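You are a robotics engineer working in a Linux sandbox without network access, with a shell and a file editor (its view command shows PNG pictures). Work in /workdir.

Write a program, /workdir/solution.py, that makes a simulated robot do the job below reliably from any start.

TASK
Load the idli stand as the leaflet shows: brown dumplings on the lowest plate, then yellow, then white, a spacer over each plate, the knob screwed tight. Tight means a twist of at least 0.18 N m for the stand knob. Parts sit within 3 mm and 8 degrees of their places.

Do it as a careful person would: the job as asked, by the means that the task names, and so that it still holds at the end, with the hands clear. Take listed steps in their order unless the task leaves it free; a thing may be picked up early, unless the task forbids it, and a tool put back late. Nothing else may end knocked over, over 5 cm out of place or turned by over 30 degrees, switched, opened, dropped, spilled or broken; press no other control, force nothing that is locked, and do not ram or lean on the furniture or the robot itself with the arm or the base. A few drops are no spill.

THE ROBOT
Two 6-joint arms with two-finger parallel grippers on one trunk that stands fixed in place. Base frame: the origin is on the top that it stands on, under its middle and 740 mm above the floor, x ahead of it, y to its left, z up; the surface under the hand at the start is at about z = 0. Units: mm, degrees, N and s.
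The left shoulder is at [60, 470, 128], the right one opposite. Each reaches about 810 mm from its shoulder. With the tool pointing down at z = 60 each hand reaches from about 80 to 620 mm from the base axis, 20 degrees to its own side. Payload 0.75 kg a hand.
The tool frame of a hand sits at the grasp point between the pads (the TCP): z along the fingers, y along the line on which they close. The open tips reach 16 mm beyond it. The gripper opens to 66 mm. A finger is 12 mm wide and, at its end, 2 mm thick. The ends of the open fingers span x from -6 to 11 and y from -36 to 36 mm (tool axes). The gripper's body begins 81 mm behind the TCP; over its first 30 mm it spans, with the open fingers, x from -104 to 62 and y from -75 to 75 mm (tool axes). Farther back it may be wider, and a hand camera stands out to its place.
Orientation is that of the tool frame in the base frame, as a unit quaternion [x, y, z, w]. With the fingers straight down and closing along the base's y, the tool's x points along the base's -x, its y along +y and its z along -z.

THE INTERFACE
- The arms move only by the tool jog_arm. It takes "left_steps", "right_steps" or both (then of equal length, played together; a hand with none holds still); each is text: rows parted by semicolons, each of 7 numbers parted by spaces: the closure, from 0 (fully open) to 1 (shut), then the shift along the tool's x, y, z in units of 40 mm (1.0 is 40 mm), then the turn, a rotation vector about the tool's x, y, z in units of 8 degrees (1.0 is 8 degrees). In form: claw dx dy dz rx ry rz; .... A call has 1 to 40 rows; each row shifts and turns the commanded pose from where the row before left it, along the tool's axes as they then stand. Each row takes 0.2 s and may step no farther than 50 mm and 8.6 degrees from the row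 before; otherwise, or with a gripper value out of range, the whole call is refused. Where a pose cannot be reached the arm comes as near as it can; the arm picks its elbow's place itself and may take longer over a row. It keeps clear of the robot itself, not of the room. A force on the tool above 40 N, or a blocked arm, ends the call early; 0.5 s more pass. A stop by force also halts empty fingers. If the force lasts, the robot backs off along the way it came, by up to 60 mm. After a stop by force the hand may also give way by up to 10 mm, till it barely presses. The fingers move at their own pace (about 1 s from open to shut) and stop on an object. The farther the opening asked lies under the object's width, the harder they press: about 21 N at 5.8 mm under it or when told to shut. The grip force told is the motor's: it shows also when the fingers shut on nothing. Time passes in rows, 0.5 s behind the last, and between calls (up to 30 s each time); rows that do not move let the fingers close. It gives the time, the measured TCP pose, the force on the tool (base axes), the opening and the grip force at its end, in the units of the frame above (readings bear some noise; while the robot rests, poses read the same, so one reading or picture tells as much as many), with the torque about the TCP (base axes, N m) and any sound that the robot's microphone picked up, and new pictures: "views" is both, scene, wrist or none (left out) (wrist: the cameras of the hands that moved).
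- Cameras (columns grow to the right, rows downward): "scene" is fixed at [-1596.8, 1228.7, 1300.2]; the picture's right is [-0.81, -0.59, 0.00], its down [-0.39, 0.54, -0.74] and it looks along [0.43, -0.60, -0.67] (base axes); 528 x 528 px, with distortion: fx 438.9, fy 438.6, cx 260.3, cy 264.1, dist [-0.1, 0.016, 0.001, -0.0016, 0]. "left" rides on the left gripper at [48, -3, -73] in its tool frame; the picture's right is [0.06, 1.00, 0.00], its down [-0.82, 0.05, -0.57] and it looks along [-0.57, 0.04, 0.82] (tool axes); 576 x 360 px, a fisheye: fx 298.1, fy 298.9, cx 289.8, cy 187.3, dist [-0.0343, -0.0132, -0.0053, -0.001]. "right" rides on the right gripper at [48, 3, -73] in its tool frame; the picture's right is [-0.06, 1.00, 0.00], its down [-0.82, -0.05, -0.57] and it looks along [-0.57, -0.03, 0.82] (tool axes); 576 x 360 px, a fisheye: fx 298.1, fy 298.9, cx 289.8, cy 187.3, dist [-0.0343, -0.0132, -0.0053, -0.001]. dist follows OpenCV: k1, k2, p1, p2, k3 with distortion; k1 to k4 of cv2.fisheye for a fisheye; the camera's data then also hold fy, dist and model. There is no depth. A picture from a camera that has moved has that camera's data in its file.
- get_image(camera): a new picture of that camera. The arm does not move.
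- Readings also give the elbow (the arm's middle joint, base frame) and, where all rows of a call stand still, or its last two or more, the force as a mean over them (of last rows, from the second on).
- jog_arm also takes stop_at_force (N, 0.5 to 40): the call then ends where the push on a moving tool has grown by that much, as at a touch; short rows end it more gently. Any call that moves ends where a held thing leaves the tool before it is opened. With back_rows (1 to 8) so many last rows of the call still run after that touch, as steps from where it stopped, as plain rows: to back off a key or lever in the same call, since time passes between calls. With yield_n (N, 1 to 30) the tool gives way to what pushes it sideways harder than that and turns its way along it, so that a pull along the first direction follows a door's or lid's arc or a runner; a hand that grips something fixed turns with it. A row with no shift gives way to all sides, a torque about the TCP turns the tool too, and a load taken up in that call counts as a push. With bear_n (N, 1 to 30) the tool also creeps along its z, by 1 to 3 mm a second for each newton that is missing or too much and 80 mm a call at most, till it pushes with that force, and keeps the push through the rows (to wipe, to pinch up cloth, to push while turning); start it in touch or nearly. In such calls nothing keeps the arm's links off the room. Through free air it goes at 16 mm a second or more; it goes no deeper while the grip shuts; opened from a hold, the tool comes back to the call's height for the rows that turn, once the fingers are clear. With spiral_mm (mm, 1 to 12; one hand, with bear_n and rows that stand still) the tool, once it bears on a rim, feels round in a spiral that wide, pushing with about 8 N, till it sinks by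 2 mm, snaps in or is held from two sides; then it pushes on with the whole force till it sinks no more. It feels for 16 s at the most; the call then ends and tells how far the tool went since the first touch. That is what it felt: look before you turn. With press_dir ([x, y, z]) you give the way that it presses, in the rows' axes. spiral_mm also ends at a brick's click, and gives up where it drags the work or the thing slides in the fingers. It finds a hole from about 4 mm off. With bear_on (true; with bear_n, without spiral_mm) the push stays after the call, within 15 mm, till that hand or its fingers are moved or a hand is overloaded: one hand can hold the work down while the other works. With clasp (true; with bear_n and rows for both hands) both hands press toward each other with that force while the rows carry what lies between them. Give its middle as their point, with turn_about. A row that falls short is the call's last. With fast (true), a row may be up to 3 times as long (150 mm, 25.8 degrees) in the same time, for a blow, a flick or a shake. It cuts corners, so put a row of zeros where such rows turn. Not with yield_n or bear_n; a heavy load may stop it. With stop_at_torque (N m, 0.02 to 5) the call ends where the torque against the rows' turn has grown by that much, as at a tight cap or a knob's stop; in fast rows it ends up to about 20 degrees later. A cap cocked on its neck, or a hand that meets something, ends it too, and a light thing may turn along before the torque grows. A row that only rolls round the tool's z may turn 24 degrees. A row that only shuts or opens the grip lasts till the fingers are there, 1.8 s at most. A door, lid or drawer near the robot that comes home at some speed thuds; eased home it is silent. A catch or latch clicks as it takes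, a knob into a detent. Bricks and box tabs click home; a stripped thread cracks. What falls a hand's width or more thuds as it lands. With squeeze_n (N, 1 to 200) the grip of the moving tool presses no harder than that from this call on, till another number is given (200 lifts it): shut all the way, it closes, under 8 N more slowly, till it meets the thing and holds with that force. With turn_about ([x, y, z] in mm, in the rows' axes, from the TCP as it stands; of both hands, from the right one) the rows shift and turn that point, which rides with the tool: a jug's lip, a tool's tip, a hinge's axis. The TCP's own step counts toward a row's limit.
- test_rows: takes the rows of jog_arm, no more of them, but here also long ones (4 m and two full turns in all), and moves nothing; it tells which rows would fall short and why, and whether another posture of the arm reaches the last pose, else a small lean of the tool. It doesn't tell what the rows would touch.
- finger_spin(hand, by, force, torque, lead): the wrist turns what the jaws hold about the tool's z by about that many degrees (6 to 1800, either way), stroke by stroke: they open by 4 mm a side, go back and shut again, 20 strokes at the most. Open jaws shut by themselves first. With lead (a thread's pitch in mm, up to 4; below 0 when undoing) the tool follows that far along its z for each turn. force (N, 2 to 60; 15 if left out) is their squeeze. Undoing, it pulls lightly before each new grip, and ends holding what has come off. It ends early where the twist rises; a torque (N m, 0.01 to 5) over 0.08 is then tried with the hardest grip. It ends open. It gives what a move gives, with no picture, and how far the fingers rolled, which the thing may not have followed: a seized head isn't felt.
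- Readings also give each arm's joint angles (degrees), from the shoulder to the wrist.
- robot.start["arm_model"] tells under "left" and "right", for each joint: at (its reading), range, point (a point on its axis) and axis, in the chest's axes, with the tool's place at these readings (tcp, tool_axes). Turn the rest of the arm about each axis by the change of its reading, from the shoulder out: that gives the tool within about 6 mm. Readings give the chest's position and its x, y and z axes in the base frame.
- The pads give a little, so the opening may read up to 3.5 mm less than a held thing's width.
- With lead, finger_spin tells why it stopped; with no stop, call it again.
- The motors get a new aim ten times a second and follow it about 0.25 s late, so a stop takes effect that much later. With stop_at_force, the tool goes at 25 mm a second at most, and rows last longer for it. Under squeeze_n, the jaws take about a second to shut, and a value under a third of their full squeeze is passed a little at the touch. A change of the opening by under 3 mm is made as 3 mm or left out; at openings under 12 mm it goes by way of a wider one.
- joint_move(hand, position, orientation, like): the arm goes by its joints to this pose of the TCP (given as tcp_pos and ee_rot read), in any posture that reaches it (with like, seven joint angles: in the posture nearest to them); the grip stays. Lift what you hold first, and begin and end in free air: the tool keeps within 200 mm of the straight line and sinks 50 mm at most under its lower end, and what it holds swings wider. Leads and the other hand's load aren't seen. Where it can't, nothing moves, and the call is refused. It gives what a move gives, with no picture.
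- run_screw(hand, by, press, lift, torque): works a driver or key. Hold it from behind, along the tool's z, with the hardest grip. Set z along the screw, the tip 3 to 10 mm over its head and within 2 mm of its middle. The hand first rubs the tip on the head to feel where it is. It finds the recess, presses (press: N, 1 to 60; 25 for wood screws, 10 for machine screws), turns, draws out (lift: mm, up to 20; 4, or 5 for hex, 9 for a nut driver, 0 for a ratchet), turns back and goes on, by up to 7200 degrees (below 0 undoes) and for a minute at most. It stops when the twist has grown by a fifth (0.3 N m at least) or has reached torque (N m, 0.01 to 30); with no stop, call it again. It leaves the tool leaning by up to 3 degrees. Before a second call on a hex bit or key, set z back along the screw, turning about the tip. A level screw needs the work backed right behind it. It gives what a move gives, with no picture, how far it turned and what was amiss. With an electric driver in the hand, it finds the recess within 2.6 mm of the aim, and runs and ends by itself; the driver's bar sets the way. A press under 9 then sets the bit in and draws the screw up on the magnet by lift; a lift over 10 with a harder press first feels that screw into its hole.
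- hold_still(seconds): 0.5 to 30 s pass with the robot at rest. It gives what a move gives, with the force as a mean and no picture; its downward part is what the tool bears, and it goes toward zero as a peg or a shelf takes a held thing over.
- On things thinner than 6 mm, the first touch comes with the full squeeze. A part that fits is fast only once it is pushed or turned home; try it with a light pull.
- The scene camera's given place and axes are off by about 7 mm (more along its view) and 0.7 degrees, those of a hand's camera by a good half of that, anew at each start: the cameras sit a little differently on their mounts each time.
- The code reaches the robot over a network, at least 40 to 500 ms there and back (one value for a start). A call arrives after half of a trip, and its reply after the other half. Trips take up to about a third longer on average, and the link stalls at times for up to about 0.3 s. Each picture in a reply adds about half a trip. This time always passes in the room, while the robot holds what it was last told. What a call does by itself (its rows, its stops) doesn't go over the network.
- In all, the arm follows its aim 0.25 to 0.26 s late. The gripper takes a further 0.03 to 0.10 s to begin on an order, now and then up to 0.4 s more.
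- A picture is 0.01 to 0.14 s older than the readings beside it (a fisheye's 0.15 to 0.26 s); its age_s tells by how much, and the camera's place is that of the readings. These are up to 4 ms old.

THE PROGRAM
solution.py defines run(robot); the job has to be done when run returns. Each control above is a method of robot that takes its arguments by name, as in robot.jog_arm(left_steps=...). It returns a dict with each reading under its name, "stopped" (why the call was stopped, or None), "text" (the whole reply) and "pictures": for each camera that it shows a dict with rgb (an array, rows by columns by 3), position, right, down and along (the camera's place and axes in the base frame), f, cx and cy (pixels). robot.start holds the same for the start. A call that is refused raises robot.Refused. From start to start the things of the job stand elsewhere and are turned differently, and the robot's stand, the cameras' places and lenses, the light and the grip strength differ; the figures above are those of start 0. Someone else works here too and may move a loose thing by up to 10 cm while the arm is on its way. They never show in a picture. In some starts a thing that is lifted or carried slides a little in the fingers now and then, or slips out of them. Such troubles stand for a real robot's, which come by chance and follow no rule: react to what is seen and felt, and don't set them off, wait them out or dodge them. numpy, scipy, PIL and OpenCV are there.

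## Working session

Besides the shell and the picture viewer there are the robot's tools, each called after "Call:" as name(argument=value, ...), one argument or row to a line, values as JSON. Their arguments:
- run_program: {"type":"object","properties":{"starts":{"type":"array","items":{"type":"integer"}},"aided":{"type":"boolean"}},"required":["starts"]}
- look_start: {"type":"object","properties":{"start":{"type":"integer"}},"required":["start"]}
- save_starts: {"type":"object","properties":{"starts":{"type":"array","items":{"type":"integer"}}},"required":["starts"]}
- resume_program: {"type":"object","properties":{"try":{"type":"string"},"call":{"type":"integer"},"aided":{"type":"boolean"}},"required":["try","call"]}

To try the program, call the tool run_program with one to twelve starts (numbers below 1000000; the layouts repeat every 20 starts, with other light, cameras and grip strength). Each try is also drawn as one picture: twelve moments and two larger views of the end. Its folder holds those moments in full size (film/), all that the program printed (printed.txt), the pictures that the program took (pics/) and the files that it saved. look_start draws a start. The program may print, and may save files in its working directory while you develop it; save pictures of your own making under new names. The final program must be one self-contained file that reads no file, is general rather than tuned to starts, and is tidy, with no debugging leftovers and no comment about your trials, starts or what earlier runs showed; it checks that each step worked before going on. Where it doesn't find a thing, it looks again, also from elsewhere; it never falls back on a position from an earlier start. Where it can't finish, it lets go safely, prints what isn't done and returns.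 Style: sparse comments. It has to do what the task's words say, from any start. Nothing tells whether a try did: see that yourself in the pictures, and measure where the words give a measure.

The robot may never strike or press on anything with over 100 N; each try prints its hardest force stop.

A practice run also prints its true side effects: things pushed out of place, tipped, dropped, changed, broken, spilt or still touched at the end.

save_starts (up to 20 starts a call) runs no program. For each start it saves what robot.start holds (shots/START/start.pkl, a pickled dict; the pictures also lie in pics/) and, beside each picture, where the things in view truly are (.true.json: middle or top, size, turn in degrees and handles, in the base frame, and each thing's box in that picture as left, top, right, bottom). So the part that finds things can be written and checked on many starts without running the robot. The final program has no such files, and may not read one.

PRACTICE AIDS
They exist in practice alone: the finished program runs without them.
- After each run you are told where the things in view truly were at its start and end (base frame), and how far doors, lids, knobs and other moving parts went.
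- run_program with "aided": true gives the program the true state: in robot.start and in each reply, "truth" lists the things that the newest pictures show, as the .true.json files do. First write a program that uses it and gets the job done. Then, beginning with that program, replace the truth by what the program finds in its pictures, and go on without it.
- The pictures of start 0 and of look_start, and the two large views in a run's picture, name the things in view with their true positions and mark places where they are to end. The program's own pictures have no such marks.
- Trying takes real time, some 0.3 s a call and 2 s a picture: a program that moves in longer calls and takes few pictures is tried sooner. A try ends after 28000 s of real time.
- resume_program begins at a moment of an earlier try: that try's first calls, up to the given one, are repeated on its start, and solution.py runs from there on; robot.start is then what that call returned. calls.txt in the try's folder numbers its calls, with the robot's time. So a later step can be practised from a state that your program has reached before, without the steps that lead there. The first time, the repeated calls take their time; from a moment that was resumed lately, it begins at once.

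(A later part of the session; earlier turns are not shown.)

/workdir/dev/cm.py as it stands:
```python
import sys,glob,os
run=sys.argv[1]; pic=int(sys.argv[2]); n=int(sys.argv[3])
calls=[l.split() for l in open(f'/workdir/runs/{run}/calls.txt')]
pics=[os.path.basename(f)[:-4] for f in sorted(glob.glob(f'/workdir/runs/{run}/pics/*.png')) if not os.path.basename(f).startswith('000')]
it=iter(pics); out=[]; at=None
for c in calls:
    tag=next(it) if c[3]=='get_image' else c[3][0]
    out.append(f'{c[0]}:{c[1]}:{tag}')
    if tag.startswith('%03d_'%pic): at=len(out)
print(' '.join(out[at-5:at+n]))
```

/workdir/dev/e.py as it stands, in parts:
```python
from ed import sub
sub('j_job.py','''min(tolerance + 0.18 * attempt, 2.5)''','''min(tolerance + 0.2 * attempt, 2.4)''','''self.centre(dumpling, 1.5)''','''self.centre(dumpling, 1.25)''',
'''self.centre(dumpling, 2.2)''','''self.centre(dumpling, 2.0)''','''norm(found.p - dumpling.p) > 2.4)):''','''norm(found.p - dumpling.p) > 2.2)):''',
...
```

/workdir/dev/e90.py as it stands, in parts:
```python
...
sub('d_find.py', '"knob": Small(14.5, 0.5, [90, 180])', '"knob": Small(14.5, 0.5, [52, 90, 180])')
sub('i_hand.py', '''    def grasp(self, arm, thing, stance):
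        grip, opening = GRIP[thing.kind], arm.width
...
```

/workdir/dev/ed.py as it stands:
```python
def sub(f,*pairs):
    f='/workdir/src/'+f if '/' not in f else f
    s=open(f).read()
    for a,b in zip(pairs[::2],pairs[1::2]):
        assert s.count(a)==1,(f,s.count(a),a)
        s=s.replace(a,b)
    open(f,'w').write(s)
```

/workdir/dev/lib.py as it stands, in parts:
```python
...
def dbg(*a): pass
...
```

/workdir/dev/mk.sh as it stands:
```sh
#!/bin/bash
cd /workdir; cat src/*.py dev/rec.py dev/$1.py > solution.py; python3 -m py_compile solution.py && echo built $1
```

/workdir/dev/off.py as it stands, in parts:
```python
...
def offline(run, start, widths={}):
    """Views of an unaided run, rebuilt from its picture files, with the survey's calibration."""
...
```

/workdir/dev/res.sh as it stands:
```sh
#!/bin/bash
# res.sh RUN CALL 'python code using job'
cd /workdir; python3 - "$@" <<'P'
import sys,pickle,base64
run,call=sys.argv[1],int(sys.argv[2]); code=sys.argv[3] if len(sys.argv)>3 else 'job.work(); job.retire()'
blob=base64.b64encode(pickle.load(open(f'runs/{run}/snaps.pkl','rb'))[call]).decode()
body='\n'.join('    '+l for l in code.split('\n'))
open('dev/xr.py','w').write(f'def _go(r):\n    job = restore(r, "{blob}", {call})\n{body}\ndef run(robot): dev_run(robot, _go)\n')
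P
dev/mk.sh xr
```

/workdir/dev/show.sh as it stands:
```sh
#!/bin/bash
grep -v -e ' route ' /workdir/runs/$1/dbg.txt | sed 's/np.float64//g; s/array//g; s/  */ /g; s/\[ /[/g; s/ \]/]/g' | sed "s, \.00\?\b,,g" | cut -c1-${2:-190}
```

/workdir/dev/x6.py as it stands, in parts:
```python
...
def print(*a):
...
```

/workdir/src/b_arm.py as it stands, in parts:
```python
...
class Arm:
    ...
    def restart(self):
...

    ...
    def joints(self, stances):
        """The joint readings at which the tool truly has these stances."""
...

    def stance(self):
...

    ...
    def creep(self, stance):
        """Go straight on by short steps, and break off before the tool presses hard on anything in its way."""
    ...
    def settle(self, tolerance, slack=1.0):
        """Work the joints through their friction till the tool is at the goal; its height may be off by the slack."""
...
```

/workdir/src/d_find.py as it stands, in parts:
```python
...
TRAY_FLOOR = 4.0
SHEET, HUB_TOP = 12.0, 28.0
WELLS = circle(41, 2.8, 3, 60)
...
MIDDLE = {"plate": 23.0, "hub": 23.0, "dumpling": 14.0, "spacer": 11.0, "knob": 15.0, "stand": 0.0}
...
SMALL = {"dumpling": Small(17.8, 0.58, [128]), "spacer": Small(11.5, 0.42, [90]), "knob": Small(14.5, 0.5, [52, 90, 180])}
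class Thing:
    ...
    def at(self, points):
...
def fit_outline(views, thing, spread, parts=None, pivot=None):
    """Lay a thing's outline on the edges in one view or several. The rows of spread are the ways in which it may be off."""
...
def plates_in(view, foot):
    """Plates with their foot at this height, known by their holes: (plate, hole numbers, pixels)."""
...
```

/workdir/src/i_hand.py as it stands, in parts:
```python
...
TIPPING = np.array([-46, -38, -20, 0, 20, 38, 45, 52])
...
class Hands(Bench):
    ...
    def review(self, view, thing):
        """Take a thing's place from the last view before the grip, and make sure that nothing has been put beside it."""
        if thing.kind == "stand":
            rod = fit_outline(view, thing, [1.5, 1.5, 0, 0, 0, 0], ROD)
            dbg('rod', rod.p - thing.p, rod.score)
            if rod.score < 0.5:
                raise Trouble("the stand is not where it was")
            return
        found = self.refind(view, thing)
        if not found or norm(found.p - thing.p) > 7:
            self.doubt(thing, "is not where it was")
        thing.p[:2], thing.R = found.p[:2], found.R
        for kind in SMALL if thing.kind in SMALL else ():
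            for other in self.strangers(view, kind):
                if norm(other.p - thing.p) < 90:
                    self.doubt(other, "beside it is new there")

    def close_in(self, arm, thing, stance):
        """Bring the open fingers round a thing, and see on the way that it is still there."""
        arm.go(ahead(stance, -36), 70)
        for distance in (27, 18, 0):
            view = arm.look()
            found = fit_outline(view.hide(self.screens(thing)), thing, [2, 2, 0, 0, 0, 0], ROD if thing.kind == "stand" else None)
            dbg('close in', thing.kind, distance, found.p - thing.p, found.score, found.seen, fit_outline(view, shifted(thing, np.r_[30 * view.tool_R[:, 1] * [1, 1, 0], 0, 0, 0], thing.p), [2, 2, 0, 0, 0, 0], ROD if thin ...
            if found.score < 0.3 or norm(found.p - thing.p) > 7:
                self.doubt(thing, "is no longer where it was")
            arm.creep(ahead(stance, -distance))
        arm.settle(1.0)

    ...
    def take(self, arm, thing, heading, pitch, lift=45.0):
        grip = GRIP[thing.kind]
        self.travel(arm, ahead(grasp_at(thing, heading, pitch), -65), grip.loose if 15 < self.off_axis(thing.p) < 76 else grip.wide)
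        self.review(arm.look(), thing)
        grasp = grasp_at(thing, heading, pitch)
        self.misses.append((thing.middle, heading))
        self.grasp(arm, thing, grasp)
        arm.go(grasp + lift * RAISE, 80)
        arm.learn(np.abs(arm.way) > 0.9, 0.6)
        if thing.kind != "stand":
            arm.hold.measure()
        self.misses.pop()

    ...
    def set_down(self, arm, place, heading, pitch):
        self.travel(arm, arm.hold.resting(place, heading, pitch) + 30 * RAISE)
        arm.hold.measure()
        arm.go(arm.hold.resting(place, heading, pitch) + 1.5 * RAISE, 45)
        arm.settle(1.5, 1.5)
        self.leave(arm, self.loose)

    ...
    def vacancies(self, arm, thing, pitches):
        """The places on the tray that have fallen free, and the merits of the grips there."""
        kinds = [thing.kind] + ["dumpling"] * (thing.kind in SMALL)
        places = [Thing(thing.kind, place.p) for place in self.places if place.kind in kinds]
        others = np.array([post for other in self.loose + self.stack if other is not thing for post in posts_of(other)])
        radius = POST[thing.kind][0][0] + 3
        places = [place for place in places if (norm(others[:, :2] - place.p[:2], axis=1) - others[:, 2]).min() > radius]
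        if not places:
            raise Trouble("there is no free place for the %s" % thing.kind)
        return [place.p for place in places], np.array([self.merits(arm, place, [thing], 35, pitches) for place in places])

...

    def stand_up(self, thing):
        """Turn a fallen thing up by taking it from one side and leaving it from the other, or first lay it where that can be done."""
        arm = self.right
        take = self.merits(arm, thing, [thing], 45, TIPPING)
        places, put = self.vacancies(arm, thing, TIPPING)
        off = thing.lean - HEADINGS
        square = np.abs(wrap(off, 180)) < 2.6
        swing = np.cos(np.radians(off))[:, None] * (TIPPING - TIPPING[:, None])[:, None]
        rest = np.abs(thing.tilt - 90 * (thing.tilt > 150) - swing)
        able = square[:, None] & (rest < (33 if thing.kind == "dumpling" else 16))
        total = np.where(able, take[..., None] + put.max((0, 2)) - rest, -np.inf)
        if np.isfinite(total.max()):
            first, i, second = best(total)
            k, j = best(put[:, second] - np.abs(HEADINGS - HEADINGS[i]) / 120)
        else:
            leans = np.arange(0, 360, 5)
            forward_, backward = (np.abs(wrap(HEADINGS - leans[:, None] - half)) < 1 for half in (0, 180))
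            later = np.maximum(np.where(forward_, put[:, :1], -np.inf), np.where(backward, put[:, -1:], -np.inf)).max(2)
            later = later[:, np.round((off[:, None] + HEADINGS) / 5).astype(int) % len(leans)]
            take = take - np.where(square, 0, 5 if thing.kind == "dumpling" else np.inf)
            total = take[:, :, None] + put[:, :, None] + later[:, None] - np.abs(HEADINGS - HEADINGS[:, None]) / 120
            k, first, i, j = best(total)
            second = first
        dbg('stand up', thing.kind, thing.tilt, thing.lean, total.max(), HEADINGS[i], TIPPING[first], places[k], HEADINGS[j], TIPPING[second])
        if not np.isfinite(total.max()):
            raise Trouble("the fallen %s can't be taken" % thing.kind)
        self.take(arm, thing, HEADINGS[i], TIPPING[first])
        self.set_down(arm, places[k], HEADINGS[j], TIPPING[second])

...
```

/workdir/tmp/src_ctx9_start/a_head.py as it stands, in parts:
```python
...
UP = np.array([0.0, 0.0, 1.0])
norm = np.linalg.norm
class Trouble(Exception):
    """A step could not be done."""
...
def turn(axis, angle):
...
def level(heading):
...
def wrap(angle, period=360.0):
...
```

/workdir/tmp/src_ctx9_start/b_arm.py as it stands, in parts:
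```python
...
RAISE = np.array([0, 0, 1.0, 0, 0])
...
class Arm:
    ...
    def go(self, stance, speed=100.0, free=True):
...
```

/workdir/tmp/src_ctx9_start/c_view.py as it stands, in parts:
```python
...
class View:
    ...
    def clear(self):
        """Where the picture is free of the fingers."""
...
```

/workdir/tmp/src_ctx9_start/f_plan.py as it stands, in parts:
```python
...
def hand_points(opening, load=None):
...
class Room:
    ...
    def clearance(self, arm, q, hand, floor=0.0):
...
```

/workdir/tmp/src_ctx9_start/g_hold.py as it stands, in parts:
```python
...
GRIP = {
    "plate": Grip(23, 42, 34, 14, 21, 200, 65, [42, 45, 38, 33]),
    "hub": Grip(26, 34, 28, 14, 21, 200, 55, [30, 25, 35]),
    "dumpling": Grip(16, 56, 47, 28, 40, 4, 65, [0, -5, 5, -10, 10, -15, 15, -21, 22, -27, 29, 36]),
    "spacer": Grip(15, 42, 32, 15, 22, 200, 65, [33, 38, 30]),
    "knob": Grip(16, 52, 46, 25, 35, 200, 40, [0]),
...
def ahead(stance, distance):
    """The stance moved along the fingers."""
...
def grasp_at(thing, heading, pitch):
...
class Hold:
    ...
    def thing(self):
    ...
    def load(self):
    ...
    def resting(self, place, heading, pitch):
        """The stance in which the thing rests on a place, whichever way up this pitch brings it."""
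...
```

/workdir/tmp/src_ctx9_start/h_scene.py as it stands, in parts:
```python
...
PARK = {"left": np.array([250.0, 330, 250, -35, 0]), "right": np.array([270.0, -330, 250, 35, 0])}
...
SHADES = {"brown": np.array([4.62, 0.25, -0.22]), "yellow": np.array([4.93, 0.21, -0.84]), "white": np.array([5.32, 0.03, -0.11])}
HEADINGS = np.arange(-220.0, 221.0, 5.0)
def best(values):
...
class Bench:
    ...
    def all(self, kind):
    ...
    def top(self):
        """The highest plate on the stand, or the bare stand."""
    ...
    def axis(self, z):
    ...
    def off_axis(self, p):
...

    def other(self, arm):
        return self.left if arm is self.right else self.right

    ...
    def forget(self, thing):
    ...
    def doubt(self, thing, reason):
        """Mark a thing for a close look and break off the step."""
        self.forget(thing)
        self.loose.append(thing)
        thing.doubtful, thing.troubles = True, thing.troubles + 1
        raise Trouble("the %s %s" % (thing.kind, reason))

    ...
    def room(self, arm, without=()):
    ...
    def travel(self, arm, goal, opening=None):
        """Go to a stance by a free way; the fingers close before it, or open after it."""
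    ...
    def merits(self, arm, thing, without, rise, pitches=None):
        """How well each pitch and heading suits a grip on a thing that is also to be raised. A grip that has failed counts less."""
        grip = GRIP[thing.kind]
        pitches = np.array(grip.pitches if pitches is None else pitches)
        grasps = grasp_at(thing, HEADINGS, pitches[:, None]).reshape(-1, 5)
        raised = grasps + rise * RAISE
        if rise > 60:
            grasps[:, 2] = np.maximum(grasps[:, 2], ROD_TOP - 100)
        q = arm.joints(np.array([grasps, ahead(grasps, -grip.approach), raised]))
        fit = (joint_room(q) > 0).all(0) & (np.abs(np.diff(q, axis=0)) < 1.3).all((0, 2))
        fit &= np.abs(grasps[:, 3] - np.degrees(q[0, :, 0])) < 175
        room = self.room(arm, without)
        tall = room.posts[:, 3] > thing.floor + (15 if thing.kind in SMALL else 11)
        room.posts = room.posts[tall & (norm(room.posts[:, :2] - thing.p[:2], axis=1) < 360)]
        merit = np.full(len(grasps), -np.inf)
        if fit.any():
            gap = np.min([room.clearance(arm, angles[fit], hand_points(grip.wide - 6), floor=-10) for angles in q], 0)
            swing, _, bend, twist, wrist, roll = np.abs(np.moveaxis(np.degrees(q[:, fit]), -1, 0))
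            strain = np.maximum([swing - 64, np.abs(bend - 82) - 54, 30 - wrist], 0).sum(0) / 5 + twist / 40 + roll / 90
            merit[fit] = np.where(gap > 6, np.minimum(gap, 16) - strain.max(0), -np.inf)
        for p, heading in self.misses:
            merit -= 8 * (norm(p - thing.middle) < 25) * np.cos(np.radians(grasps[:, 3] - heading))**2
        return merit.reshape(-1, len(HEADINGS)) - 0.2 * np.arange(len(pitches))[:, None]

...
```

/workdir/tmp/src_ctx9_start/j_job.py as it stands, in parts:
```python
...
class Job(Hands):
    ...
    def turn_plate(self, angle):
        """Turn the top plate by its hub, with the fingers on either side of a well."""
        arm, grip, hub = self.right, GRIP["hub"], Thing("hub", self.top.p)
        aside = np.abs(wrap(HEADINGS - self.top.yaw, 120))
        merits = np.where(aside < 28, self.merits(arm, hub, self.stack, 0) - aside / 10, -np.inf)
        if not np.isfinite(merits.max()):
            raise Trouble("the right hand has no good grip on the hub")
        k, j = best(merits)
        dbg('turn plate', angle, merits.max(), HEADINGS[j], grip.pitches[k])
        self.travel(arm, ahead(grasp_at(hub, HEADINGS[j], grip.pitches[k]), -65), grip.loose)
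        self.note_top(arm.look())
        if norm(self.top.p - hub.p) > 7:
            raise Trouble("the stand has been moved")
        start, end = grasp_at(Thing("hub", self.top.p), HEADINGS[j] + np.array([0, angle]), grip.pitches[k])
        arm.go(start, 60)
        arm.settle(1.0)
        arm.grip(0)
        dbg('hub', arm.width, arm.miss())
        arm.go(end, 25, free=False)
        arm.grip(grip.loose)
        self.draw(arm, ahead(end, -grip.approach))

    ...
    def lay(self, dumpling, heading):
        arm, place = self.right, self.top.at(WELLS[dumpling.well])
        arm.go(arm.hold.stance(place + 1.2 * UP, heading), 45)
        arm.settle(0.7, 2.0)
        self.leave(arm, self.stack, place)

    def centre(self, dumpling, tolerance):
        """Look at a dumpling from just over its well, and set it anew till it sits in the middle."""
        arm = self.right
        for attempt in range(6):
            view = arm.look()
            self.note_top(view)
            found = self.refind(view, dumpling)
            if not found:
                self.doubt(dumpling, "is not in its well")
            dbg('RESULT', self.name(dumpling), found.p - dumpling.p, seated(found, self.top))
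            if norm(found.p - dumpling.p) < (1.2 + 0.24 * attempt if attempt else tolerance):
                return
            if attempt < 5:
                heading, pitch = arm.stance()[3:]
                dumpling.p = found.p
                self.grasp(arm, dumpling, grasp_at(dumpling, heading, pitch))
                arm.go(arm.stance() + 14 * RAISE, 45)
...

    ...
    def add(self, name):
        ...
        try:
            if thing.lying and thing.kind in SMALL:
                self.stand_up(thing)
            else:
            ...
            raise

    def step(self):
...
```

```bash
cd /workdir/dev && cat > e91.py <<'E'
from ed import sub
sub('h_scene.py', '''        """Mark a thing for a close look and break off the step."""
        self.forget(thing)
        self.loose.append(thing)
        thing.doubtful, thing.troubles = True, thing.troubles + 1
''', '''        """Break off the step, and mark a thing for a close look; the stand gets one after every setback."""
        if thing.kind != "stand":
            self.forget(thing)
            self.loose.append(thing)
            thing.doubtful, thing.troubles = True, thing.troubles + 1
''',
'''    def other(self, arm):''', '''    def stranded(self, thing):
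        """Whether a loose thing has come to lie on the top plate."""
        return thing in self.loose and thing.floor > TRAY_FLOOR + 12 and self.off_axis(thing.middle) < 80

    def opening(self, thing):
        """How far the fingers open to take a thing."""
        grip = GRIP[thing.kind]
        return grip.most + 3 if self.stranded(thing) else grip.wide

    def other(self, arm):''',
'''            gap = np.min([room.clearance(arm, angles[fit], hand_points(grip.wide - 6), floor=-10) for angles in q], 0)
''', '''            opening, least = (grip.most + 1, 0) if self.stranded(thing) else (grip.wide - 6, 6)
            gap = np.min([room.clearance(arm, angles[fit], hand_points(opening), floor=-10) for angles in q], 0)
''',
'np.where(gap > 6, np.minimum', 'np.where(gap > least, np.minimum')
sub('i_hand.py', '''        grip = GRIP[thing.kind]
        self.travel(arm, ahead(grasp_at(thing, heading, pitch), -65), grip.loose if 15 < self.off_axis(thing.p) < 76 else grip.wide)
''', '''        self.travel(arm, ahead(grasp_at(thing, heading, pitch), -65), self.opening(thing))
''',
'''                raise Trouble("the stand is not where it was")
''', '''                self.doubt(thing, "is not where it was")
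''',
'''    def stand_up(self, thing):''', '''    def take_off(self, thing):
        """Move a thing from the top plate to the tray, with whichever hand gets at it better."""
        square = np.abs(wrap(thing.lean - HEADINGS, 180 if 35 < thing.tilt < 150 else 45)) < 2.6
        options = []
        for arm in (self.right, self.left):
            self.travel(self.other(arm), PARK[self.other(arm).side])
            take = self.merits(arm, thing, [thing], 45, TIPPING) - np.where(square, 0, 3 if thing.kind == "dumpling" else np.inf)
            places, put = self.vacancies(arm, thing, TIPPING)
            total = take[..., None] + np.minimum(put.max((0, 2)), 5) - np.abs(TIPPING - TIPPING[:, None, None]) / 20
            first, i, second = best(total)
            k, j = best(put[:, second] - np.abs(HEADINGS - HEADINGS[i]) / 120)
            options.append((total.max(), arm, (HEADINGS[i], TIPPING[first]), (places[k], HEADINGS[j], TIPPING[second])))
        dbg('take off', thing.kind, thing.middle, thing.tilt, thing.lean, [(o[0], o[2], o[3]) for o in options])
        merit, arm, grip, rest = max(options, key=lambda option: option[0])
        if not np.isfinite(merit):
            raise Trouble("the %s can't be taken off the plate" % thing.kind)
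        self.take(arm, thing, *grip)
        self.set_down(arm, *rest)
        self.travel(arm, PARK[arm.side])

    def stand_up(self, thing):''')
sub('j_job.py', '''            if thing.lying and thing.kind in SMALL:
''', '''            if self.stranded(thing) and thing.kind in SMALL and (thing.kind != "dumpling" or thing.troubles > 3):
                self.take_off(thing)
            elif thing.lying and thing.kind in SMALL:
''',
'''        arm.go(arm.hold.stance(place + 1.2 * UP, heading), 45)
''', '''        arm.creep(arm.hold.stance(place + 1.2 * UP, heading))
''',
'''        arm.go(start, 60)
        arm.settle(1.0)
''', '''        arm.creep(start)
        arm.settle(1.0)
''')
sub('i_hand.py', '''        arm.go(arm.hold.resting(place, heading, pitch) + 1.5 * RAISE, 45)
''', '''        arm.creep(arm.hold.resting(place, heading, pitch) + 1.5 * RAISE)
''')
E
python3 e91.py; cat t37.py; cat > t82.py <<'E'
from off import *
import time
job, view = offline('045_start303', 303)
def build(job, axis, yaw, level_=2):
    st=[Thing('stand',[*axis,0])]
    for k in range(level_+1):
        pl=Thing('plate',[*axis,20+50*k],turn(2,np.radians(yaw+60*(k-level_)))); st.append(pl)
        for w in range(3):
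            d=Thing('dumpling',pl.at(WELLS[w])); d.well=w; st.append(d)
        if k<level_ or KIND=='knob': st.append(Thing('spacer',[*axis,48+50*k]))
    job.stack=st
job.places=[Thing('dumpling',[x,y,4]) for x in (262,331,400) for y in (-150,-225,-300)]+[Thing('spacer',[469,y,4]) for y in (-133,-188,-243)]+[Thing('knob',[469,-308,4])]
job.leaflet=514
for a in (job.left,job.right):
    a.q=a.joints(PARK[a.side]); a.restart()
job.travel=lambda *a,**k: None
log=[]
job.take=lambda arm,th,h,p: log.append((arm.side,h,p, job.room(arm,[th]).clearance(arm,arm.joints(grasp_at(th,h,p)),hand_points(job.opening(th)))[0]))
job.set_down=lambda arm,pl,h,p: log.append((pl,h,p))
dice=np.random.default_rng(int(sys.argv[2])); KIND=sys.argv[1]
for n in range(int(sys.argv[3])):
    yaw=dice.uniform(0,120); lev=2 if KIND=='knob' else dice.integers(3)
    build(job,[287,-30],yaw,lev)
    while 1:
        ang=yaw+120*dice.integers(3)+dice.uniform(-25,25); r=dice.uniform(25,66)
        m=job.axis(0)+r*level(ang)
        if all(norm((m-d.p)[:2])>(33 if KIND=='knob' else 28) for d in job.filling): break
    tilt=dice.choice([0,52,90,90,90,180] if KIND=='knob' else [0,90,90,90]); lean=dice.uniform(0,360)
    R = turn(2, np.radians(lean)) @ turn(1, np.radians(tilt)) @ turn(2, np.radians(22.5))
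    th=Thing(KIND,m-MIDDLE[KIND]*R[:,2],R); th.p[2]+=job.top.p[2]+SHEET-th.floor
    job.loose=[th]; log.clear(); t=time.time()
    try: job.take_off(th)
    except Trouble as e: log.append(str(e))
    print(lev,'ang %.0f r %.0f tilt %d rel lean %.0f'%(wrap(ang),r,tilt,wrap(lean-ang)),log,'%.1fs'%(time.time()-t))
E
timeout 500 python3 t82.py knob 0 24 | sed 's/np.float64//g; s/np.int64//g; s/array//g'
```

```text
from t21 import *
import base64
def job_from(run,call=None):
    S=pickle.load(open(f'/workdir/runs/{run}/snaps.pkl','rb')); call=call or max(S)
    s=pickle.loads(S[call]); log=pickle.load(open(f'/workdir/runs/{run}/log.pkl','rb'))
    job=Job(FakeRobot(log[0][2])); vars(job).update(s['state'])
    def th(d):
        t=Thing(d['kind'],d['p']); vars(t).update(d); return t
    job.loose,job.stack,job.places=([th(d) for d in s[k]] for k in ('loose','stack','places'))
    for a in (job.left,job.right):
        vars(a).update(s['arms'][a.side]); a.q=a.goal
    return job,sorted(S)
if __name__=='__main__':
  for run in ('030_start100','030_start101','030_start102','030_start107'):
    job,calls=job_from(run)
    job,_=job_from(run,calls[min(len(calls)-1,1)])
    job.stack=job.stack[:1]
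    for p in (job.stack[0].p.copy(),(280,-20,0),(300,-80,0),(380,-120,0)):
      job.stack[0].p[:]=p
      out=[]
      for arm in (job.left,job.right):
        o=job.other(arm); o.q=o.joints(PARK[o.side])
        st=job.viewpoint(arm,job.top.p,0,22,480); q=arm.joints(st)
        out.append((st.round(),np.degrees(q[:3]).round(),round(job.room(arm).clearance(arm,arm.joints(PARK[arm.side]),hand_points(66))[0])))
      job.left.q=job.left.joints(out[0][0])
      dbg=lambda *a: print(*a)
      print(run,np.round(p),out,job.best_yaw())
2 ang 92 r 62 tilt 90 rel lean 171 [('right', (-95.0), (-20), (7.17816162109375)), (([ 331., -300.,    4.]), (25.0), (-20))] 3.4s
2 ang -153 r 58 tilt 90 rel lean 102 [('right', (-50.0), (0), (6.139695770542062)), (([ 400., -300.,    4.]), (20.0), (0))] 3.1s
2 ang 6 r 37 tilt 180 rel lean 146 [('right', (150.0), (0), (0.46793623805395157)), (([ 262., -225.,    4.]), (50.0), (0))] 3.0s
2 ang 12 r 52 tilt 0 rel lean -150 [('right', (-5.0), (0), (6.199999999999989)), (([ 400., -300.,    4.]), (20.0), (0))] 3.1s
2 ang -66 r 53 tilt 90 rel lean 115 [('right', (50.0), (20), (5.4680633544921875)), (([ 400., -150.,    4.]), (50.0), (20))] 3.2s
2 ang -152 r 38 tilt 90 rel lean 112 ["the knob can't be taken off the plate"] 3.2s
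2 ang -135 r 48 tilt 52 rel lean -11 [('right', (35.0), (0), (2.7039697792412944)), (([ 262., -300.,    4.]), (35.0), (0))] 3.2s
2 ang 35 r 62 tilt 52 rel lean -171 [('right', (45.0), (20), (7.0130157470703125)), (([ 469., -308.,    4.]), (20.0), (20))] 3.1s
2 ang 27 r 57 tilt 52 rel lean -71 [('right', (135.0), (20), (7.0130157470703125)), (([ 400., -150.,    4.]), (50.0), (20))] 3.1s
2 ang -3 r 53 tilt 180 rel lean -18 [('right', (25.0), (0), (4.0)), (([ 400., -300.,    4.]), (25.0), (0))] 3.3s
2 ang -79 r 64 tilt 180 rel lean -101 [('right', (90.0), (20), (1.6859893798828125)), (([ 400., -150.,    4.]), (50.0), (20))] 3.6s
2 ang -44 r 64 tilt 90 rel lean -150 [('right', (165.0), (38), (-1.6870239257812614)), (([ 331., -300.,    4.]), (165.0), (38))] 3.3s
2 ang -148 r 57 tilt 90 rel lean -63 [('right', (-30.0), (0), (5.953132840215019)), (([ 400., -300.,    4.]), (20.0), (0))] 3.2s
2 ang -20 r 63 tilt 90 rel lean 26 [('right', (5.0), (0), (4.982073974609364)), (([ 400., -300.,    4.]), (20.0), (0))] 3.2s
2 ang 8 r 64 tilt 90 rel lean -18 [('right', (170.0), (-20), (7.17816162109375)), (([ 262., -225.,    4.]), (45.0), (-20))] 3.1s
2 ang 122 r 63 tilt 52 rel lean -26 [('right', (95.0), (0), (9.3270263671875)), (([ 262., -225.,    4.]), (50.0), (0))] 3.5s
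2 ang -164 r 50 tilt 90 rel lean 63 [('right', (-100.0), (0), (0.9573948560541616)), (([ 400., -300.,    4.]), (20.0), (0))] 3.2s
2 ang 15 r 46 tilt 180 rel lean 9 [('right', (160.0), (0), (4.0)), (([ 262., -225.,    4.]), (50.0), (0))] 3.2s
2 ang -30 r 49 tilt 180 rel lean -39 [('right', (155.0), (20), (1.6859893798828125)), (([ 400., -150.,    4.]), (50.0), (20))] 3.1s
2 ang 177 r 42 tilt 90 rel lean 49 [('right', (45.0), (0), (4.4426177856444635)), (([ 262., -225.,    4.]), (45.0), (0))] 3.2s
2 ang -11 r 48 tilt 52 rel lean -43 [('right', (125.0), (0), (0.5190654580980834)), (([ 262., -225.,    4.]), (50.0), (0))] 3.3s
2 ang 133 r 62 tilt 180 rel lean 163 [('right', (-20.0), (0), (4.0)), (([ 400., -300.,    4.]), (20.0), (0))] 3.2s
2 ang 159 r 54 tilt 90 rel lean -113 [('right', (45.0), (20), (5.4680633544921875)), (([ 469., -308.,    4.]), (20.0), (20))] 3.2s
2 ang -137 r 65 tilt 90 rel lean 56 [('right', (100.0), (0), (7.782073974609375)), (([ 262., -225.,    4.]), (50.0), (0))] 3.1s
```

```bash
cd /workdir/dev && sed -i 's/^log=\[\]$/log=[]\nimport lib\nlib.dbg=lambda *a: log.append([round(float(o[0]),1) for o in a[-1]])/' t82.py && (timeout 280 python3 t82.py knob 1 60; timeout 250 python3 t82.py spacer 2 45) | sed 's/np.float64//g; s/np.int64//g; s/array//g' > ../tmp/t82.txt; wc -l ../tmp/t82.txt; grep -e "can't" -e left ../tmp/t82.txt | cut -c1-200; head -5 ../tmp/t82.txt | cut -c1-200
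```

```text
105 ../tmp/t82.txt
2 ang 89 r 65 tilt 52 rel lean -103 [[-inf, -inf], "the knob can't be taken off the plate"] 3.2s
2 ang -163 r 53 tilt 90 rel lean -128 [[-inf, -inf], "the knob can't be taken off the plate"] 3.3s
2 ang 143 r 26 tilt 90 rel lean -172 [[-inf, -inf], "the knob can't be taken off the plate"] 3.1s
2 ang -76 r 41 tilt 90 rel lean -147 [[-inf, -inf], "the knob can't be taken off the plate"] 2.9s
2 ang 172 r 30 tilt 90 rel lean -92 [[-inf, -inf], "the knob can't be taken off the plate"] 3.0s
2 ang 82 r 50 tilt 90 rel lean -132 [[-inf, -inf], "the knob can't be taken off the plate"] 3.0s
2 ang -68 r 35 tilt 90 rel lean -149 [[-inf, -inf], "the knob can't be taken off the plate"] 3.0s
0 ang 47 r 29 tilt 90 rel lean -145 [[-inf, -inf], "the spacer can't be taken off the plate"] 1.1s
1 ang -174 r 39 tilt 90 rel lean -2 [[-inf, -inf], "the spacer can't be taken off the plate"] 2.1s
0 ang 158 r 29 tilt 90 rel lean 17 [[-inf, -inf], "the spacer can't be taken off the plate"] 1.1s
0 ang 77 r 27 tilt 90 rel lean 30 [[2.9, 3.3], ('left', (-75.0), (0), (0.8210667316759066)), (([ 262., -150.,    4.]), (100.0), (-20))] 1.2s
1 ang 60 r 37 tilt 90 rel lean 43 [[-inf, 5.2], ('left', (-75.0), (20), (1.6350327604348713)), (([ 469., -133.,    4.]), (-60.0), (45))] 2.2s
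1 ang -8 r 57 tilt 90 rel lean 74 [[7.2, 9.7], ('left', (-115.0), (20), (2.6094436645507812)), (([ 469., -133.,    4.]), (-60.0), (45))] 2.2s
0 ang 75 r 61 tilt 90 rel lean -149 [[8.1, 10.8], ('left', (-75.0), (20), (2.6094436645507812)), (([ 262., -150.,    4.]), (-70.0), (20))] 1.2s
1 ang 10 r 62 tilt 90 rel lean 64 [[8.6, 15.7], ('left', (75.0), (-20), (2.4726333618164062)), (([ 469., -133.,    4.]), (105.0), (-46))] 2.1s
2 ang 47 r 30 tilt 90 rel lean -58 [[-inf, -inf], "the spacer can't be taken off the plate"] 3.1s
1 ang 120 r 40 tilt 90 rel lean -89 [[-inf, 3.7], ('left', (-150.0), (38), (2.220916748046875)), (([ 469., -133.,    4.]), (-60.0), (45))] 2.1s
2 ang 23 r 48 tilt 0 rel lean -128 [[7.2, 13.1], ('left', (75.0), (-46), (5.813757300621745)), (([ 469., -133.,    4.]), (100.0), (-46))] 3.1s
2 ang 44 r 45 tilt 90 rel lean -75 [[-inf, 5.5], ('left', (-210.0), (-20), (2.4726409912109375)), (([ 469., -133.,    4.]), (100.0), (-46))] 3.1s
1 ang 105 r 64 tilt 0 rel lean -100 [[15.8, 18.9], ('left', (50.0), (-46), (6.0371551513671875)), (([ 469., -133.,    4.]), (105.0), (-46))] 2.1s
2 ang 82 r 28 tilt 90 rel lean -173 [[-inf, -inf], "the spacer can't be taken off the plate"] 3.2s
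0 ang 1 r 29 tilt 0 rel lean 15 [[5.0, 5.8], ('left', (60.0), (-20), (2.043502044677737)), (([ 262., -150.,    4.]), (100.0), (-20))] 1.1s
1 ang 79 r 27 tilt 90 rel lean 52 [[-inf, 2.4], ('left', (-50.0), (20), (-0.5558023081979968)), (([ 469., -133.,    4.]), (-60.0), (45))] 2.1s
2 ang -76 r 64 tilt 180 rel lean -171 [[19.3, -inf], ('right', (-25.0), (-20), (3.396087646484375)), (([ 331., -300.,    4.]), (25.0), (-20))] 3.0s
2 ang 46 r 48 tilt 90 rel lean -36 [[5.6, -inf], ('right', (190.0), (-20), (2.1132653453999986)), (([ 262., -225.,    4.]), (45.0), (-20))] 3.1s
2 ang -38 r 57 tilt 90 rel lean 147 [[11.2, -inf], ('right', (110.0), (0), (4.982073974609364)), (([ 262., -225.,    4.]), (50.0), (0))] 3.1s
2 ang -70 r 33 tilt 0 rel lean 165 [[6.8, -inf], ('right', (140.0), (0), (0.7833682370461403)), (([ 262., -225.,    4.]), (50.0), (0))] 3.1s
2 ang 89 r 65 tilt 52 rel lean -103 [[-inf, -inf], "the knob can't be taken off the plate"] 3.2s
```

```bash
cd /workdir/dev && python3 - <<'E'
from ed import sub
sub('i_hand.py', '''        kinds = [thing.kind] + ["dumpling"] * (thing.kind in SMALL)
''', '''        kinds = SMALL if thing.kind in ("spacer", "knob") else [thing.kind]
''')
E
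python3 cm.py 045_start303 785 30; python3 cm.py 045_start303 637 6; cat > t83.py <<'E'
from off import *
import base64
job, view = offline('045_start303', 303)
v=view(621)
pl=plates_in(v,120)[0][0]; print(pl.p,pl.yaw)
axis=pl.p[:2]; yaw=pl.yaw
st=[Thing('stand',[*axis,0])]
for k,c in enumerate(('brown','yellow','white')):
    p=Thing('plate',[*axis,20+50*k],turn(2,np.radians(yaw+60*(k-2)))); st.append(p)
    for w in range(3):
        d=Thing('dumpling',p.at(WELLS[w])); d.well=w; d.shade=SHADES[c]; st.append(d)
    st.append(Thing('spacer',[*axis,48+50*k]))
places=[Thing('dumpling',[x,y,4]) for x in (262,331,400) for y in (-150,-225,-300)]+[Thing('spacer',[469,y,4]) for y in (-133,-188,-243)]+[Thing('knob',[469,-308,4])]
for call,hint in ((int(sys.argv[1]),[*axis,170]),(577,[469,-308,4])):
    state=dict(hints={'knob':np.array(hint,float)},leaflet=514.,yaw=yaw,misses=[])
    arms={a.side:dict(errors=a.errors) for a in (job.left,job.right)}
    f='/workdir/runs/045_start303/snaps.pkl'; S=pickle.load(open(f,'rb')) if os.path.exists(f) else {}
    S[call]=pickle.dumps(dict(state=state,G=[1+0j,-6+0j],loose=[],stack=[dict(vars(t)) for t in st],places=[dict(vars(t)) for t in places],arms=arms))
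    pickle.dump(S,open(f,'wb'))
E
```

```text
719:1246.6:j 720:1254.6:j 721:1256.0:j 722:1257.4:h 723:1257.9:785_right 724:1260.0:j 725:1265.8:j 726:1267.2:h 727:1267.6:789_right 728:1269.9:h 729:1271.8:h 730:1274.4:j 731:1276.0:h 732:1276.5:794_left 733:1281.7:j 734:1283.2:j 735:1284.6:h 736:1285.0:798_right 737:1288.3:j 738:1289.8:h 739:1290.2:801_right 740:1294.7:j 741:1296.1:h 742:1296.6:804_right 743:1300.6:j 744:1302.1:h 745:1302.5:807_right 746:1306.0:j 747:1307.4:h 748:1307.9:810_right 749:1311.2:j 750:1312.7:h 751:1313.3:814_right 752:1317.7:j 753:1319.1:h
575:1021.6:h 576:1025.4:j 577:1027.3:h 578:1028.8:h 579:1029.2:637_left 580:1032.1:j 581:1033.9:j 582:1035.4:h 583:1036.0:641_right 584:1039.2:j 585:1040.7:h
```

```bash
cd /workdir/dev && timeout 200 python3 t83.py 732 && ./res.sh 045_start303 732
```

```text
[287.28 -29.89 120.  ] 102.68883897809766
built xr
```

Call:
resume_program(
  try="045_start303",
  call=732,
  aided=true,
)

```text
start 303: the program ran to its end; ended at 2014 s after 371 calls; force stops 0; side effects: none; picture: runs/047_start303/film.png
truly, at the start (base frame, mm): idli stand middle [400.0, -3.0, 92.0], turned -71.0 degrees; idli plate middle [302.0, 184.0, 18.0], turned -89.0 degrees; brown dumpling middle [268.0, -150.0, 23.0], turned -90.0 degrees; brown dumpling middle [337.0, -225.0, 23.0], turned -90.0 degrees; brown dumpling middle [406.0, -300.0, 23.0], turned -90.0 degrees; idli plate middle [299.0, 348.0, 18.0], turned -89.0 degrees; brass spacer middle [475.0, -188.0, 15.0], turned -90.0 degrees; yellow dumpling middle [337.0, -150.0, 23.0], turned -90.0 degrees; yellow dumpling middle [406.0, -225.0, 23.0], turned -90.0 degrees; yellow dumpling middle [268.0, -300.0, 23.0], turned -90.0 degrees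; idli plate middle [442.0, 268.0, 18.0], turned -89.0 degrees; brass spacer middle [475.0, -243.0, 15.0], turned -90.0 degrees; white dumpling middle [406.0, -150.0, 23.0], turned -90.0 degrees; white dumpling middle [268.0, -225.0, 23.0], turned -90.0 degrees; white dumpling middle [337.0, -300.0, 23.0], turned -90.0 degrees; stand knob middle [475.0, -308.0, 16.0], turned -90.0 degrees
truly, at the end (base frame, mm): idli stand middle [291.0, -35.0, 92.0], turned 157.0 degrees; idli plate middle [290.0, -35.0, 34.0], turned -118.0 degrees; brown dumpling middle [253.0, -17.0, 41.0], turned 103.0 degrees; idli plate middle [291.0, -34.0, 134.0], turned -122.0 degrees; yellow dumpling middle [290.0, 7.0, 91.0], turned 156.0 degrees; idli plate middle [291.0, -35.0, 84.0], turned -180.0 degrees; brass spacer middle [291.0, -35.0, 159.0], turned 129.0 degrees; white dumpling middle [291.0, -75.0, 141.0], turned 124.0 degrees; white dumpling middle [328.0, -15.0, 141.0], turned 90.0 degrees; white dumpling middle [257.0, -12.0, 141.0], turned -170.0 degrees; stand knob middle [291.0, -35.0, 181.0], turned -133.0 degrees; green tray middle [371.0, 267.0, 7.0], turned -89.0 degrees; blue tray middle [370.0, -225.0, 7.0], turned -90.0 degrees
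```

```bash
cd /workdir/dev && cat ../runs/047_start303/printed.txt; ./show.sh 047_start303 220 | grep -v -e stroke -e " settle " -e wrench -e "knob grip" | head -120
```

```text
 0 0.0 SNAP 732 16
 9 1294.6 on rod knob [1.1 -0.02 2.12] 0.26 1.00 15.72 [0. 0.01 -0.08] T(-20.4 48.9 -40.6 t90)
 21 1317.8 small 0.79
 21 1317.8 examine knob [274.44 22.67 124.5] 3 [257.54 15.96 147.55] 132.77 90.00 15.97 0.79 [4.32 0.02 -0.07] T(-0.6 -0.1 -0.6 t90)
 21 1317.8 SNAP 753 16
 23 1330.3 take off knob [271.96 20.08 147.55] 90.00 15.97 [((7.1303036494782415), ((15.0), np.int64(0)), (([400., -300., 4.]), (20.0), np.int64(0))), ((9.063013420878564), ((15.0), np.int64(-38)), (([469., -133., 4.]), 
 27 1339.3 refind knob [0.93 -1.8 0.] 0.79 1.00 T(-1.6 1.9 -0.6 t90)
 30 1344.0 close in knob 27 [-0.52 1.25 0.] 0.79 1.00 0.35 T(-1.1 0.7 -0.6 t90)
 31 1346.3 creep left -2.56 [-0.44 -0.2 -2.87]
 33 1347.8 close in knob 18 [-0.75 1.34 0.] 0.82 1.00 0.38 T(-0.9 0.6 -0.6 t90)
 34 1350.3 creep left -0.17 [0.39 -0.98 -0.3]
 36 1351.8 close in knob 0 [-0.55 1.29 0.] 0.82 1.00 0.41 T(-1.0 0.6 -0.6 t90)
 37 1354.1 creep left -1.10 [0.05 -0.2 -1.39]
 38 1355.7 creep left -1.18 [-1.03 -0.55 -0.61]
 40 1358.1 settled 2
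 41 1359.5 shut 30.60 [-0.62 0.14 -0.29]
 44 1363.0 inhand knob [0.94 0.16 -1.22] [0.12 0. 0.09] 0.73 0.73 T(-0.7 0.3 -1.5 t90)
 51 1378.8 inhand knob [-1.14 0.2 1.09] [-1.04 -0. -0.81] 0.80 0.80 T(0.6 0.1 1.2 t98)
 52 1381.3 creep left -14.82 [-2.47 2.02 -14.83]
 53 1382.9 creep left -1.73 [-2.44 0.13 -1.74]
 54 1384.5 creep left 3.48 [0.13 -0.56 3.48]
 55 1385.9 settled 1
 55 1385.9 leave knob [470.77 -148.5 23.62] miss [-0.72 -0.85 -0.] T(0.2 -0.7 1.0 t98)
 60 1402.7 SNAP 792 16
 69 1418.8 small 0.77
 69 1418.8 examine knob [470.77 -148.5 23.62] 3 [470.59 -150.69 18.9] 4.11 90.00 -260.89 0.77 [4.14 -0.01 -0.06] T(0.2 -0.7 0.1 t90)
 69 1418.8 SNAP 801 16
 69 1418.8 stand up knob 90.00 -260.89 44.28 100.00 -20 [262. -300. 4.] 40.00 -20
 73 1429.7 refind knob [1.2 1.07 0.] 0.76 1.00 T(-0.9 -1.7 0.1 t90)
 76 1434.0 close in knob 27 [-0.75 -1.44 0.] 0.64 1.00 0.19 T(-0.1 -0.3 0.1 t90)
 77 1436.6 creep right -3.38 [-0.04 0.25 -3.69]
 79 1438.1 close in knob 18 [-0.97 -1.06 0.] 0.70 1.00 0.19 T(0.1 -0.7 0.1 t90)
 80 1440.7 creep right -0.70 [-0.83 0.23 -0.88]
 82 1442.1 close in knob 0 [-0.88 -1.16 0.] 0.67 1.00 0.18 T(0.0 -0.6 0.1 t90)
 83 1444.7 creep right -0.35 [-0.83 0.2 -0.5]
 84 1446.5 creep right -0.91 [-0.33 0.37 -1.12]
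 84 1446.5 settled 0
 85 1448.0 shut 30.80 [-0.33 0.17 0.38]
 88 1451.4 inhand knob [-1.56 -0.88 4.33] [-2.78 -0. -1.01] 0.58 0.52 T(-1.7 -1.3 5.0 t90)
 91 1457.2 inhand knob [0.01 -0.5 -0.02] [0.32 0. 0.12] 0.57 0.57 T(-2.0 0.2 4.6 t89)
 92 1459.8 creep right 2.18 [-0.14 0.36 2.19]
 93 1461.4 creep right 1.60 [-0.05 0.23 1.61]
 94 1463.0 creep right 1.53 [-0.08 0.12 1.53]
 95 1464.5 creep right -0.21 [-0.19 0.1 -0.2]
 95 1464.5 settled 0
 95 1464.5 leave knob [250.36 -309.55 20.33] miss [-0.19 0.1 -0.] T(-1.1 0.1 4.7 t90)
 97 1467.8 SNAP 829 16
109 1487.8 small 0.74
109 1487.8 examine knob [250.36 -309.55 20.33] 3 [247.63 -308.6 19.37] 4.59 90.00 40.34 0.74 [4.14 0. -0.07] T?
109 1487.8 SNAP 841 16
109 1487.8 stand up knob 90.00 40.34 28.26 40.00 -38 [400. -300. 4.] 125.00 52
113 1500.0 refind knob [-0.13 -0.35 0.] 0.83 1.00 T(-0.3 0.5 -0.4 t88)
116 1504.5 close in knob 27 [0. -0. 0.] 0.73 1.00 0.31 T(-0.3 0.5 -0.4 t88)
117 1507.1 creep right 0.80 [0.31 0.43 0.62]
119 1508.8 close in knob 18 [-0. 0. 0.] 0.70 1.00 0.34 T(-0.3 0.5 -0.4 t88)
120 1511.2 creep right 0.34 [0.37 0.15 0.14]
122 1512.7 close in knob 0 [-0.22 0.04 0.] 0.65 1.00 0.36 T(-0.0 0.5 -0.4 t88)
123 1515.1 creep right 0.09 [0.34 0.28 -0.23]
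124 1516.9 creep right -0.54 [-0.3 0. -0.51]
124 1516.9 settled 0
125 1518.5 shut 30.80 [-0.2 -0.7 -0.2]
128 1521.9 inhand knob [-0.26 -0.41 0.34] [-0.09 0. -0.07] 0.73 0.73 T(-0.4 0.8 0.1 t89)
131 1529.9 inhand knob [-0.68 0.62 -0.45] [-13.39 0. -10.46] 0.68 0.65 T(1.1 -1.0 -1.4 t2)
132 1532.2 creep right -0.22 [-1.06 0.33 -0.24]
133 1533.8 creep right 0.87 [0.7 0.19 0.89]
134 1535.5 creep right 1.03 [0.66 0.05 1.04]
135 1537.0 creep right 0.59 [0.42 -0.68 0.59]
135 1537.0 settled 0
135 1537.0 leave knob [400.48 -300.71 6.07] miss [0.42 -0.68 -0.] T(1.5 -1.3 -0.6 t1)
137 1540.4 SNAP 869 16
148 1560.9 small 0.83
148 1560.9 examine knob [400.48 -300.71 6.07] 3 [400.87 -301.95 5.5] 5.50 0.00 -2.41 0.83 [4.15 0.01 -0.06] T?
148 1560.9 SNAP 880 16
153 1572.2 sight right plate [-0.49 0.19 0.] 0.75 0.99 102.72 12 -0.13 T(0.1 -0.4 0.0 y0 t0)
155 1574.5 sight left plate [0.09 -0.37 0.] 0.61 1.00 102.70 11 -0.14 T(0.1 0.1 0.0 y0 t0)
155 1574.5 inspect [-0.44 0.42 0.] 0.66 1.00 white off -0.8 1.0 z 142 tilt 0
155 1574.5 inspect [0. -0. 0.] 0.89 1.00 white off -0.2 -0.1 z 142 tilt 0
155 1574.5 inspect [-0.12 0.52 0.] 0.63 0.74 white off -1.0 0.0 z 142 tilt 0
155 1574.5 choose right knob 15.95 15.94 25.00 55.00 0
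159 1581.5 refind knob [0.27 -0.01 0.] 0.78 1.00 T(-0.1 -0.0 -1.0 t0)
162 1586.0 close in knob 27 [-0.92 -0.29 0.] 0.72 1.00 0.26 T(0.8 0.2 -1.0 t0)
163 1588.5 creep right -0.44 [-0.51 -0.19 -0.44]
165 1589.9 close in knob 18 [-0.91 -0.39 0.] 0.71 1.00 0.26 T(0.8 0.3 -1.0 t0)
166 1592.2 creep right 0.35 [0.18 0.1 0.35]
168 1593.6 close in knob 0 [-0.85 -0.07 0.] 0.69 1.00 0.24 T(0.7 0.0 -1.0 t0)
169 1595.9 creep right 0.74 [-0.42 0.38 0.74]
170 1597.5 creep right 1.23 [-0.33 0.27 1.23]
170 1597.5 settled 0
171 1599.0 shut 30.30 [-0.22 -0.04 -1.07]
174 1602.4 inhand knob [-0. -0.03 0.42] [0. -0. -0.94] 0.75 0.75 T(0.4 0.2 -0.8 t0)
178 1610.4 inhand knob [0. 0.24 0.31] [-0. 0. 0.11] 0.67 0.67 T(0.0 0.2 -0.4 t1)
180 1612.7 sight left plate [0.07 -0.3 0.] 0.61 1.00 102.74 12 0.15 T(0.2 0.0 0.0 y0 t0)
183 1617.7 settled 2
184 1619.6 probe 14 [0.2 -0.22 5.48] 178.98 T(-0.1 -0.3 -0.5 t1) T(0.1 -0.4 0.0 t0)
185 1624.0 leave knob [0.63 -0.08 0.48] miss [0.11 0.07 3.98] T(-0.4 -1.2 0.0 t0)
187 1627.4 SNAP 919 17
192 1638.7 sight right plate [0.48 -0.44 0.] 0.76 0.99 102.54 12 0.25 T(-0.3 0.1 0.0 y-1 t0)
196 1648.1 on rod knob [0.12 -0.07 0.26] 0.72 1.00 -4.42 [0. 0. -0.06] T(-0.4 0.2 -0.8 t0)
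201 1655.2 friction 0.03
207 1663.3 settled 5
219 1692.1 settled 4
227 1715.9 settled 0
235 1738.9 settled 0
243 1762.1 settled 0
251 1785.8 settled 0
259 1809.1 settled 0
267 1832.2 settled 0
278 1856.4 sight right plate [-1.01 -2.54 0.] 0.74 0.99 148.46 12 0.31 T(-0.3 -0.3 0.0 y-0 t0)
282 1862.5 on rod knob [0.27 -1.97 3.8] 0.75 1.00 5.29 [0. 0.01 -0.06] T(-0.5 1.7 -4.3 t0)
287 1870.1 friction 0.04
288 1872.4 settled 0
305 1895.1 sight right plate [-0.75 -0.92 0.] 0.75 0.99 89.43 12 0.02 T(-0.5 -0.4 0.0 y1 t0)
309 1901.5 on rod knob [-2.56 -0.35 4.46] 0.84 1.00 29.90 [0. 0.01 -0.08] T(2.1 -0.1 -5.0 t0)
314 1908.8 friction 0.04
319 1915.7 settled 4
324 1927.6 settled 0
325 1930.7 press [2.32 -7.84 29.25] [-0.3, -1.1, 17.2]
339 1951.0 SNAP 1071 17
345 1963.8 sight right plate [-0.24 -0.56 0.] 0.73 0.99 88.11 12 0.12 T(-0.3 0.2 0.0 y-0 t0)
347 1965.9 sight left plate [-0.56 0.5 0.] 0.59 1.00 88.23 10 0.31 T(0.3 -0.4 0.0 y-0 t0)
```

```bash
cd /workdir/dev && python3 - <<'E'
import re
f='/workdir/src/i_hand.py'; s=open(f).read()
a=s.index('    def take_off(self, thing):'); b=s.index('    def stand_up(self, thing):')
s=s[:a]+'''    def take_off(self, thing):
        """Move a thing from the top plate to the tray; the left hand does it if the right one can't."""
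        square = np.abs(wrap(thing.lean - HEADINGS, 180 if 35 < thing.tilt < 150 else 45)) < 2.6
        for arm in (self.right, self.left):
            self.travel(self.other(arm), PARK[self.other(arm).side])
            take = self.merits(arm, thing, [thing], 45, TIPPING) - np.where(square, 0, 3 if thing.kind == "dumpling" else np.inf)
            places, put = self.vacancies(arm, thing, TIPPING)
            total = take[..., None] + np.minimum(put.max((0, 2)), 5) - np.abs(TIPPING - TIPPING[:, None, None]) / 20
            first, i, second = best(total)
            k, j = best(put[:, second] - np.abs(HEADINGS - HEADINGS[i]) / 120)
            dbg('take off', arm.side, thing.kind, thing.middle, thing.tilt, thing.lean, total.max(), HEADINGS[i], TIPPING[first], places[k], HEADINGS[j], TIPPING[second])
            if np.isfinite(total.max()):
                self.take(arm, thing, HEADINGS[i], TIPPING[first])
                self.set_down(arm, places[k], HEADINGS[j], TIPPING[second])
                self.travel(arm, PARK[arm.side])
                return
        raise Trouble("the %s can't be taken off the plate" % thing.kind)

'''+s[b:]
s=s.replace("thing.p[:2], thing.R = found.p[:2], found.R\n","thing.p[:2], thing.R, thing.score = found.p[:2], found.R, found.score\n")
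s=s.replace("""                self.doubt(thing, "is not where it was")
            return
""","""                self.doubt(thing, "is not where it was")
            thing.score = rod.score
            return
""")
s=s.replace("found.p - thing.p, found.score, found.seen, fit_outline(view, shifted","found.p - thing.p, thing.score, found.score, found.seen, fit_outline(view, shifted")
open(f,'w').write(s)
from ed import sub
sub('j_job.py','dumpling.p = found.p\n','dumpling.p, dumpling.score = found.p, found.score\n')
E
./res.sh 045_start303 577
```

```text
built xr
```

Call:
resume_program(
  try="045_start303",
  call=577,
  aided=true,
)

```text
start 303: the program ran to its end; ended at 1611 s after 306 calls; force stops 0; side effects: none; picture: runs/048_start303/film.png
truly, at the start (base frame, mm): idli stand middle [400.0, -3.0, 92.0], turned -71.0 degrees; idli plate middle [302.0, 184.0, 18.0], turned -89.0 degrees; brown dumpling middle [268.0, -150.0, 23.0], turned -90.0 degrees; brown dumpling middle [337.0, -225.0, 23.0], turned -90.0 degrees; brown dumpling middle [406.0, -300.0, 23.0], turned -90.0 degrees; idli plate middle [299.0, 348.0, 18.0], turned -89.0 degrees; brass spacer middle [475.0, -188.0, 15.0], turned -90.0 degrees; yellow dumpling middle [337.0, -150.0, 23.0], turned -90.0 degrees; yellow dumpling middle [406.0, -225.0, 23.0], turned -90.0 degrees; yellow dumpling middle [268.0, -300.0, 23.0], turned -90.0 degrees; idli plate middle [442.0, 268.0, 18.0], turned -89.0 degrees; brass spacer middle [475.0, -243.0, 15.0], turned -90.0 degrees; white dumpling middle [406.0, -150.0, 23.0], turned -90.0 degrees; white dumpling middle [268.0, -225.0, 23.0], turned -90.0 degrees; white dumpling middle [337.0, -300.0, 23.0], turned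 -90.0 degrees; stand knob middle [475.0, -308.0, 16.0], turned -90.0 degrees
truly, at the end (base frame, mm): idli stand middle [287.0, -40.0, 92.0], turned 142.0 degrees; idli plate middle [287.0, -40.0, 34.0], turned -132.0 degrees; brown dumpling middle [255.0, -13.0, 41.0], turned 88.0 degrees; idli plate middle [287.0, -39.0, 134.0], turned -136.0 degrees; yellow dumpling middle [297.0, 0.0, 91.0], turned 141.0 degrees; idli plate middle [287.0, -40.0, 84.0], turned 166.0 degrees; brass spacer middle [287.0, -40.0, 159.0], turned 114.0 degrees; white dumpling middle [277.0, -79.0, 141.0], turned 109.0 degrees; white dumpling middle [328.0, -30.0, 141.0], turned 75.0 degrees; white dumpling middle [259.0, -10.0, 141.0], turned 176.0 degrees; stand knob middle [287.0, -40.0, 181.0], turned 134.0 degrees; green tray middle [371.0, 267.0, 7.0], turned -89.0 degrees; blue tray middle [370.0, -225.0, 7.0], turned -90.0 degrees
```

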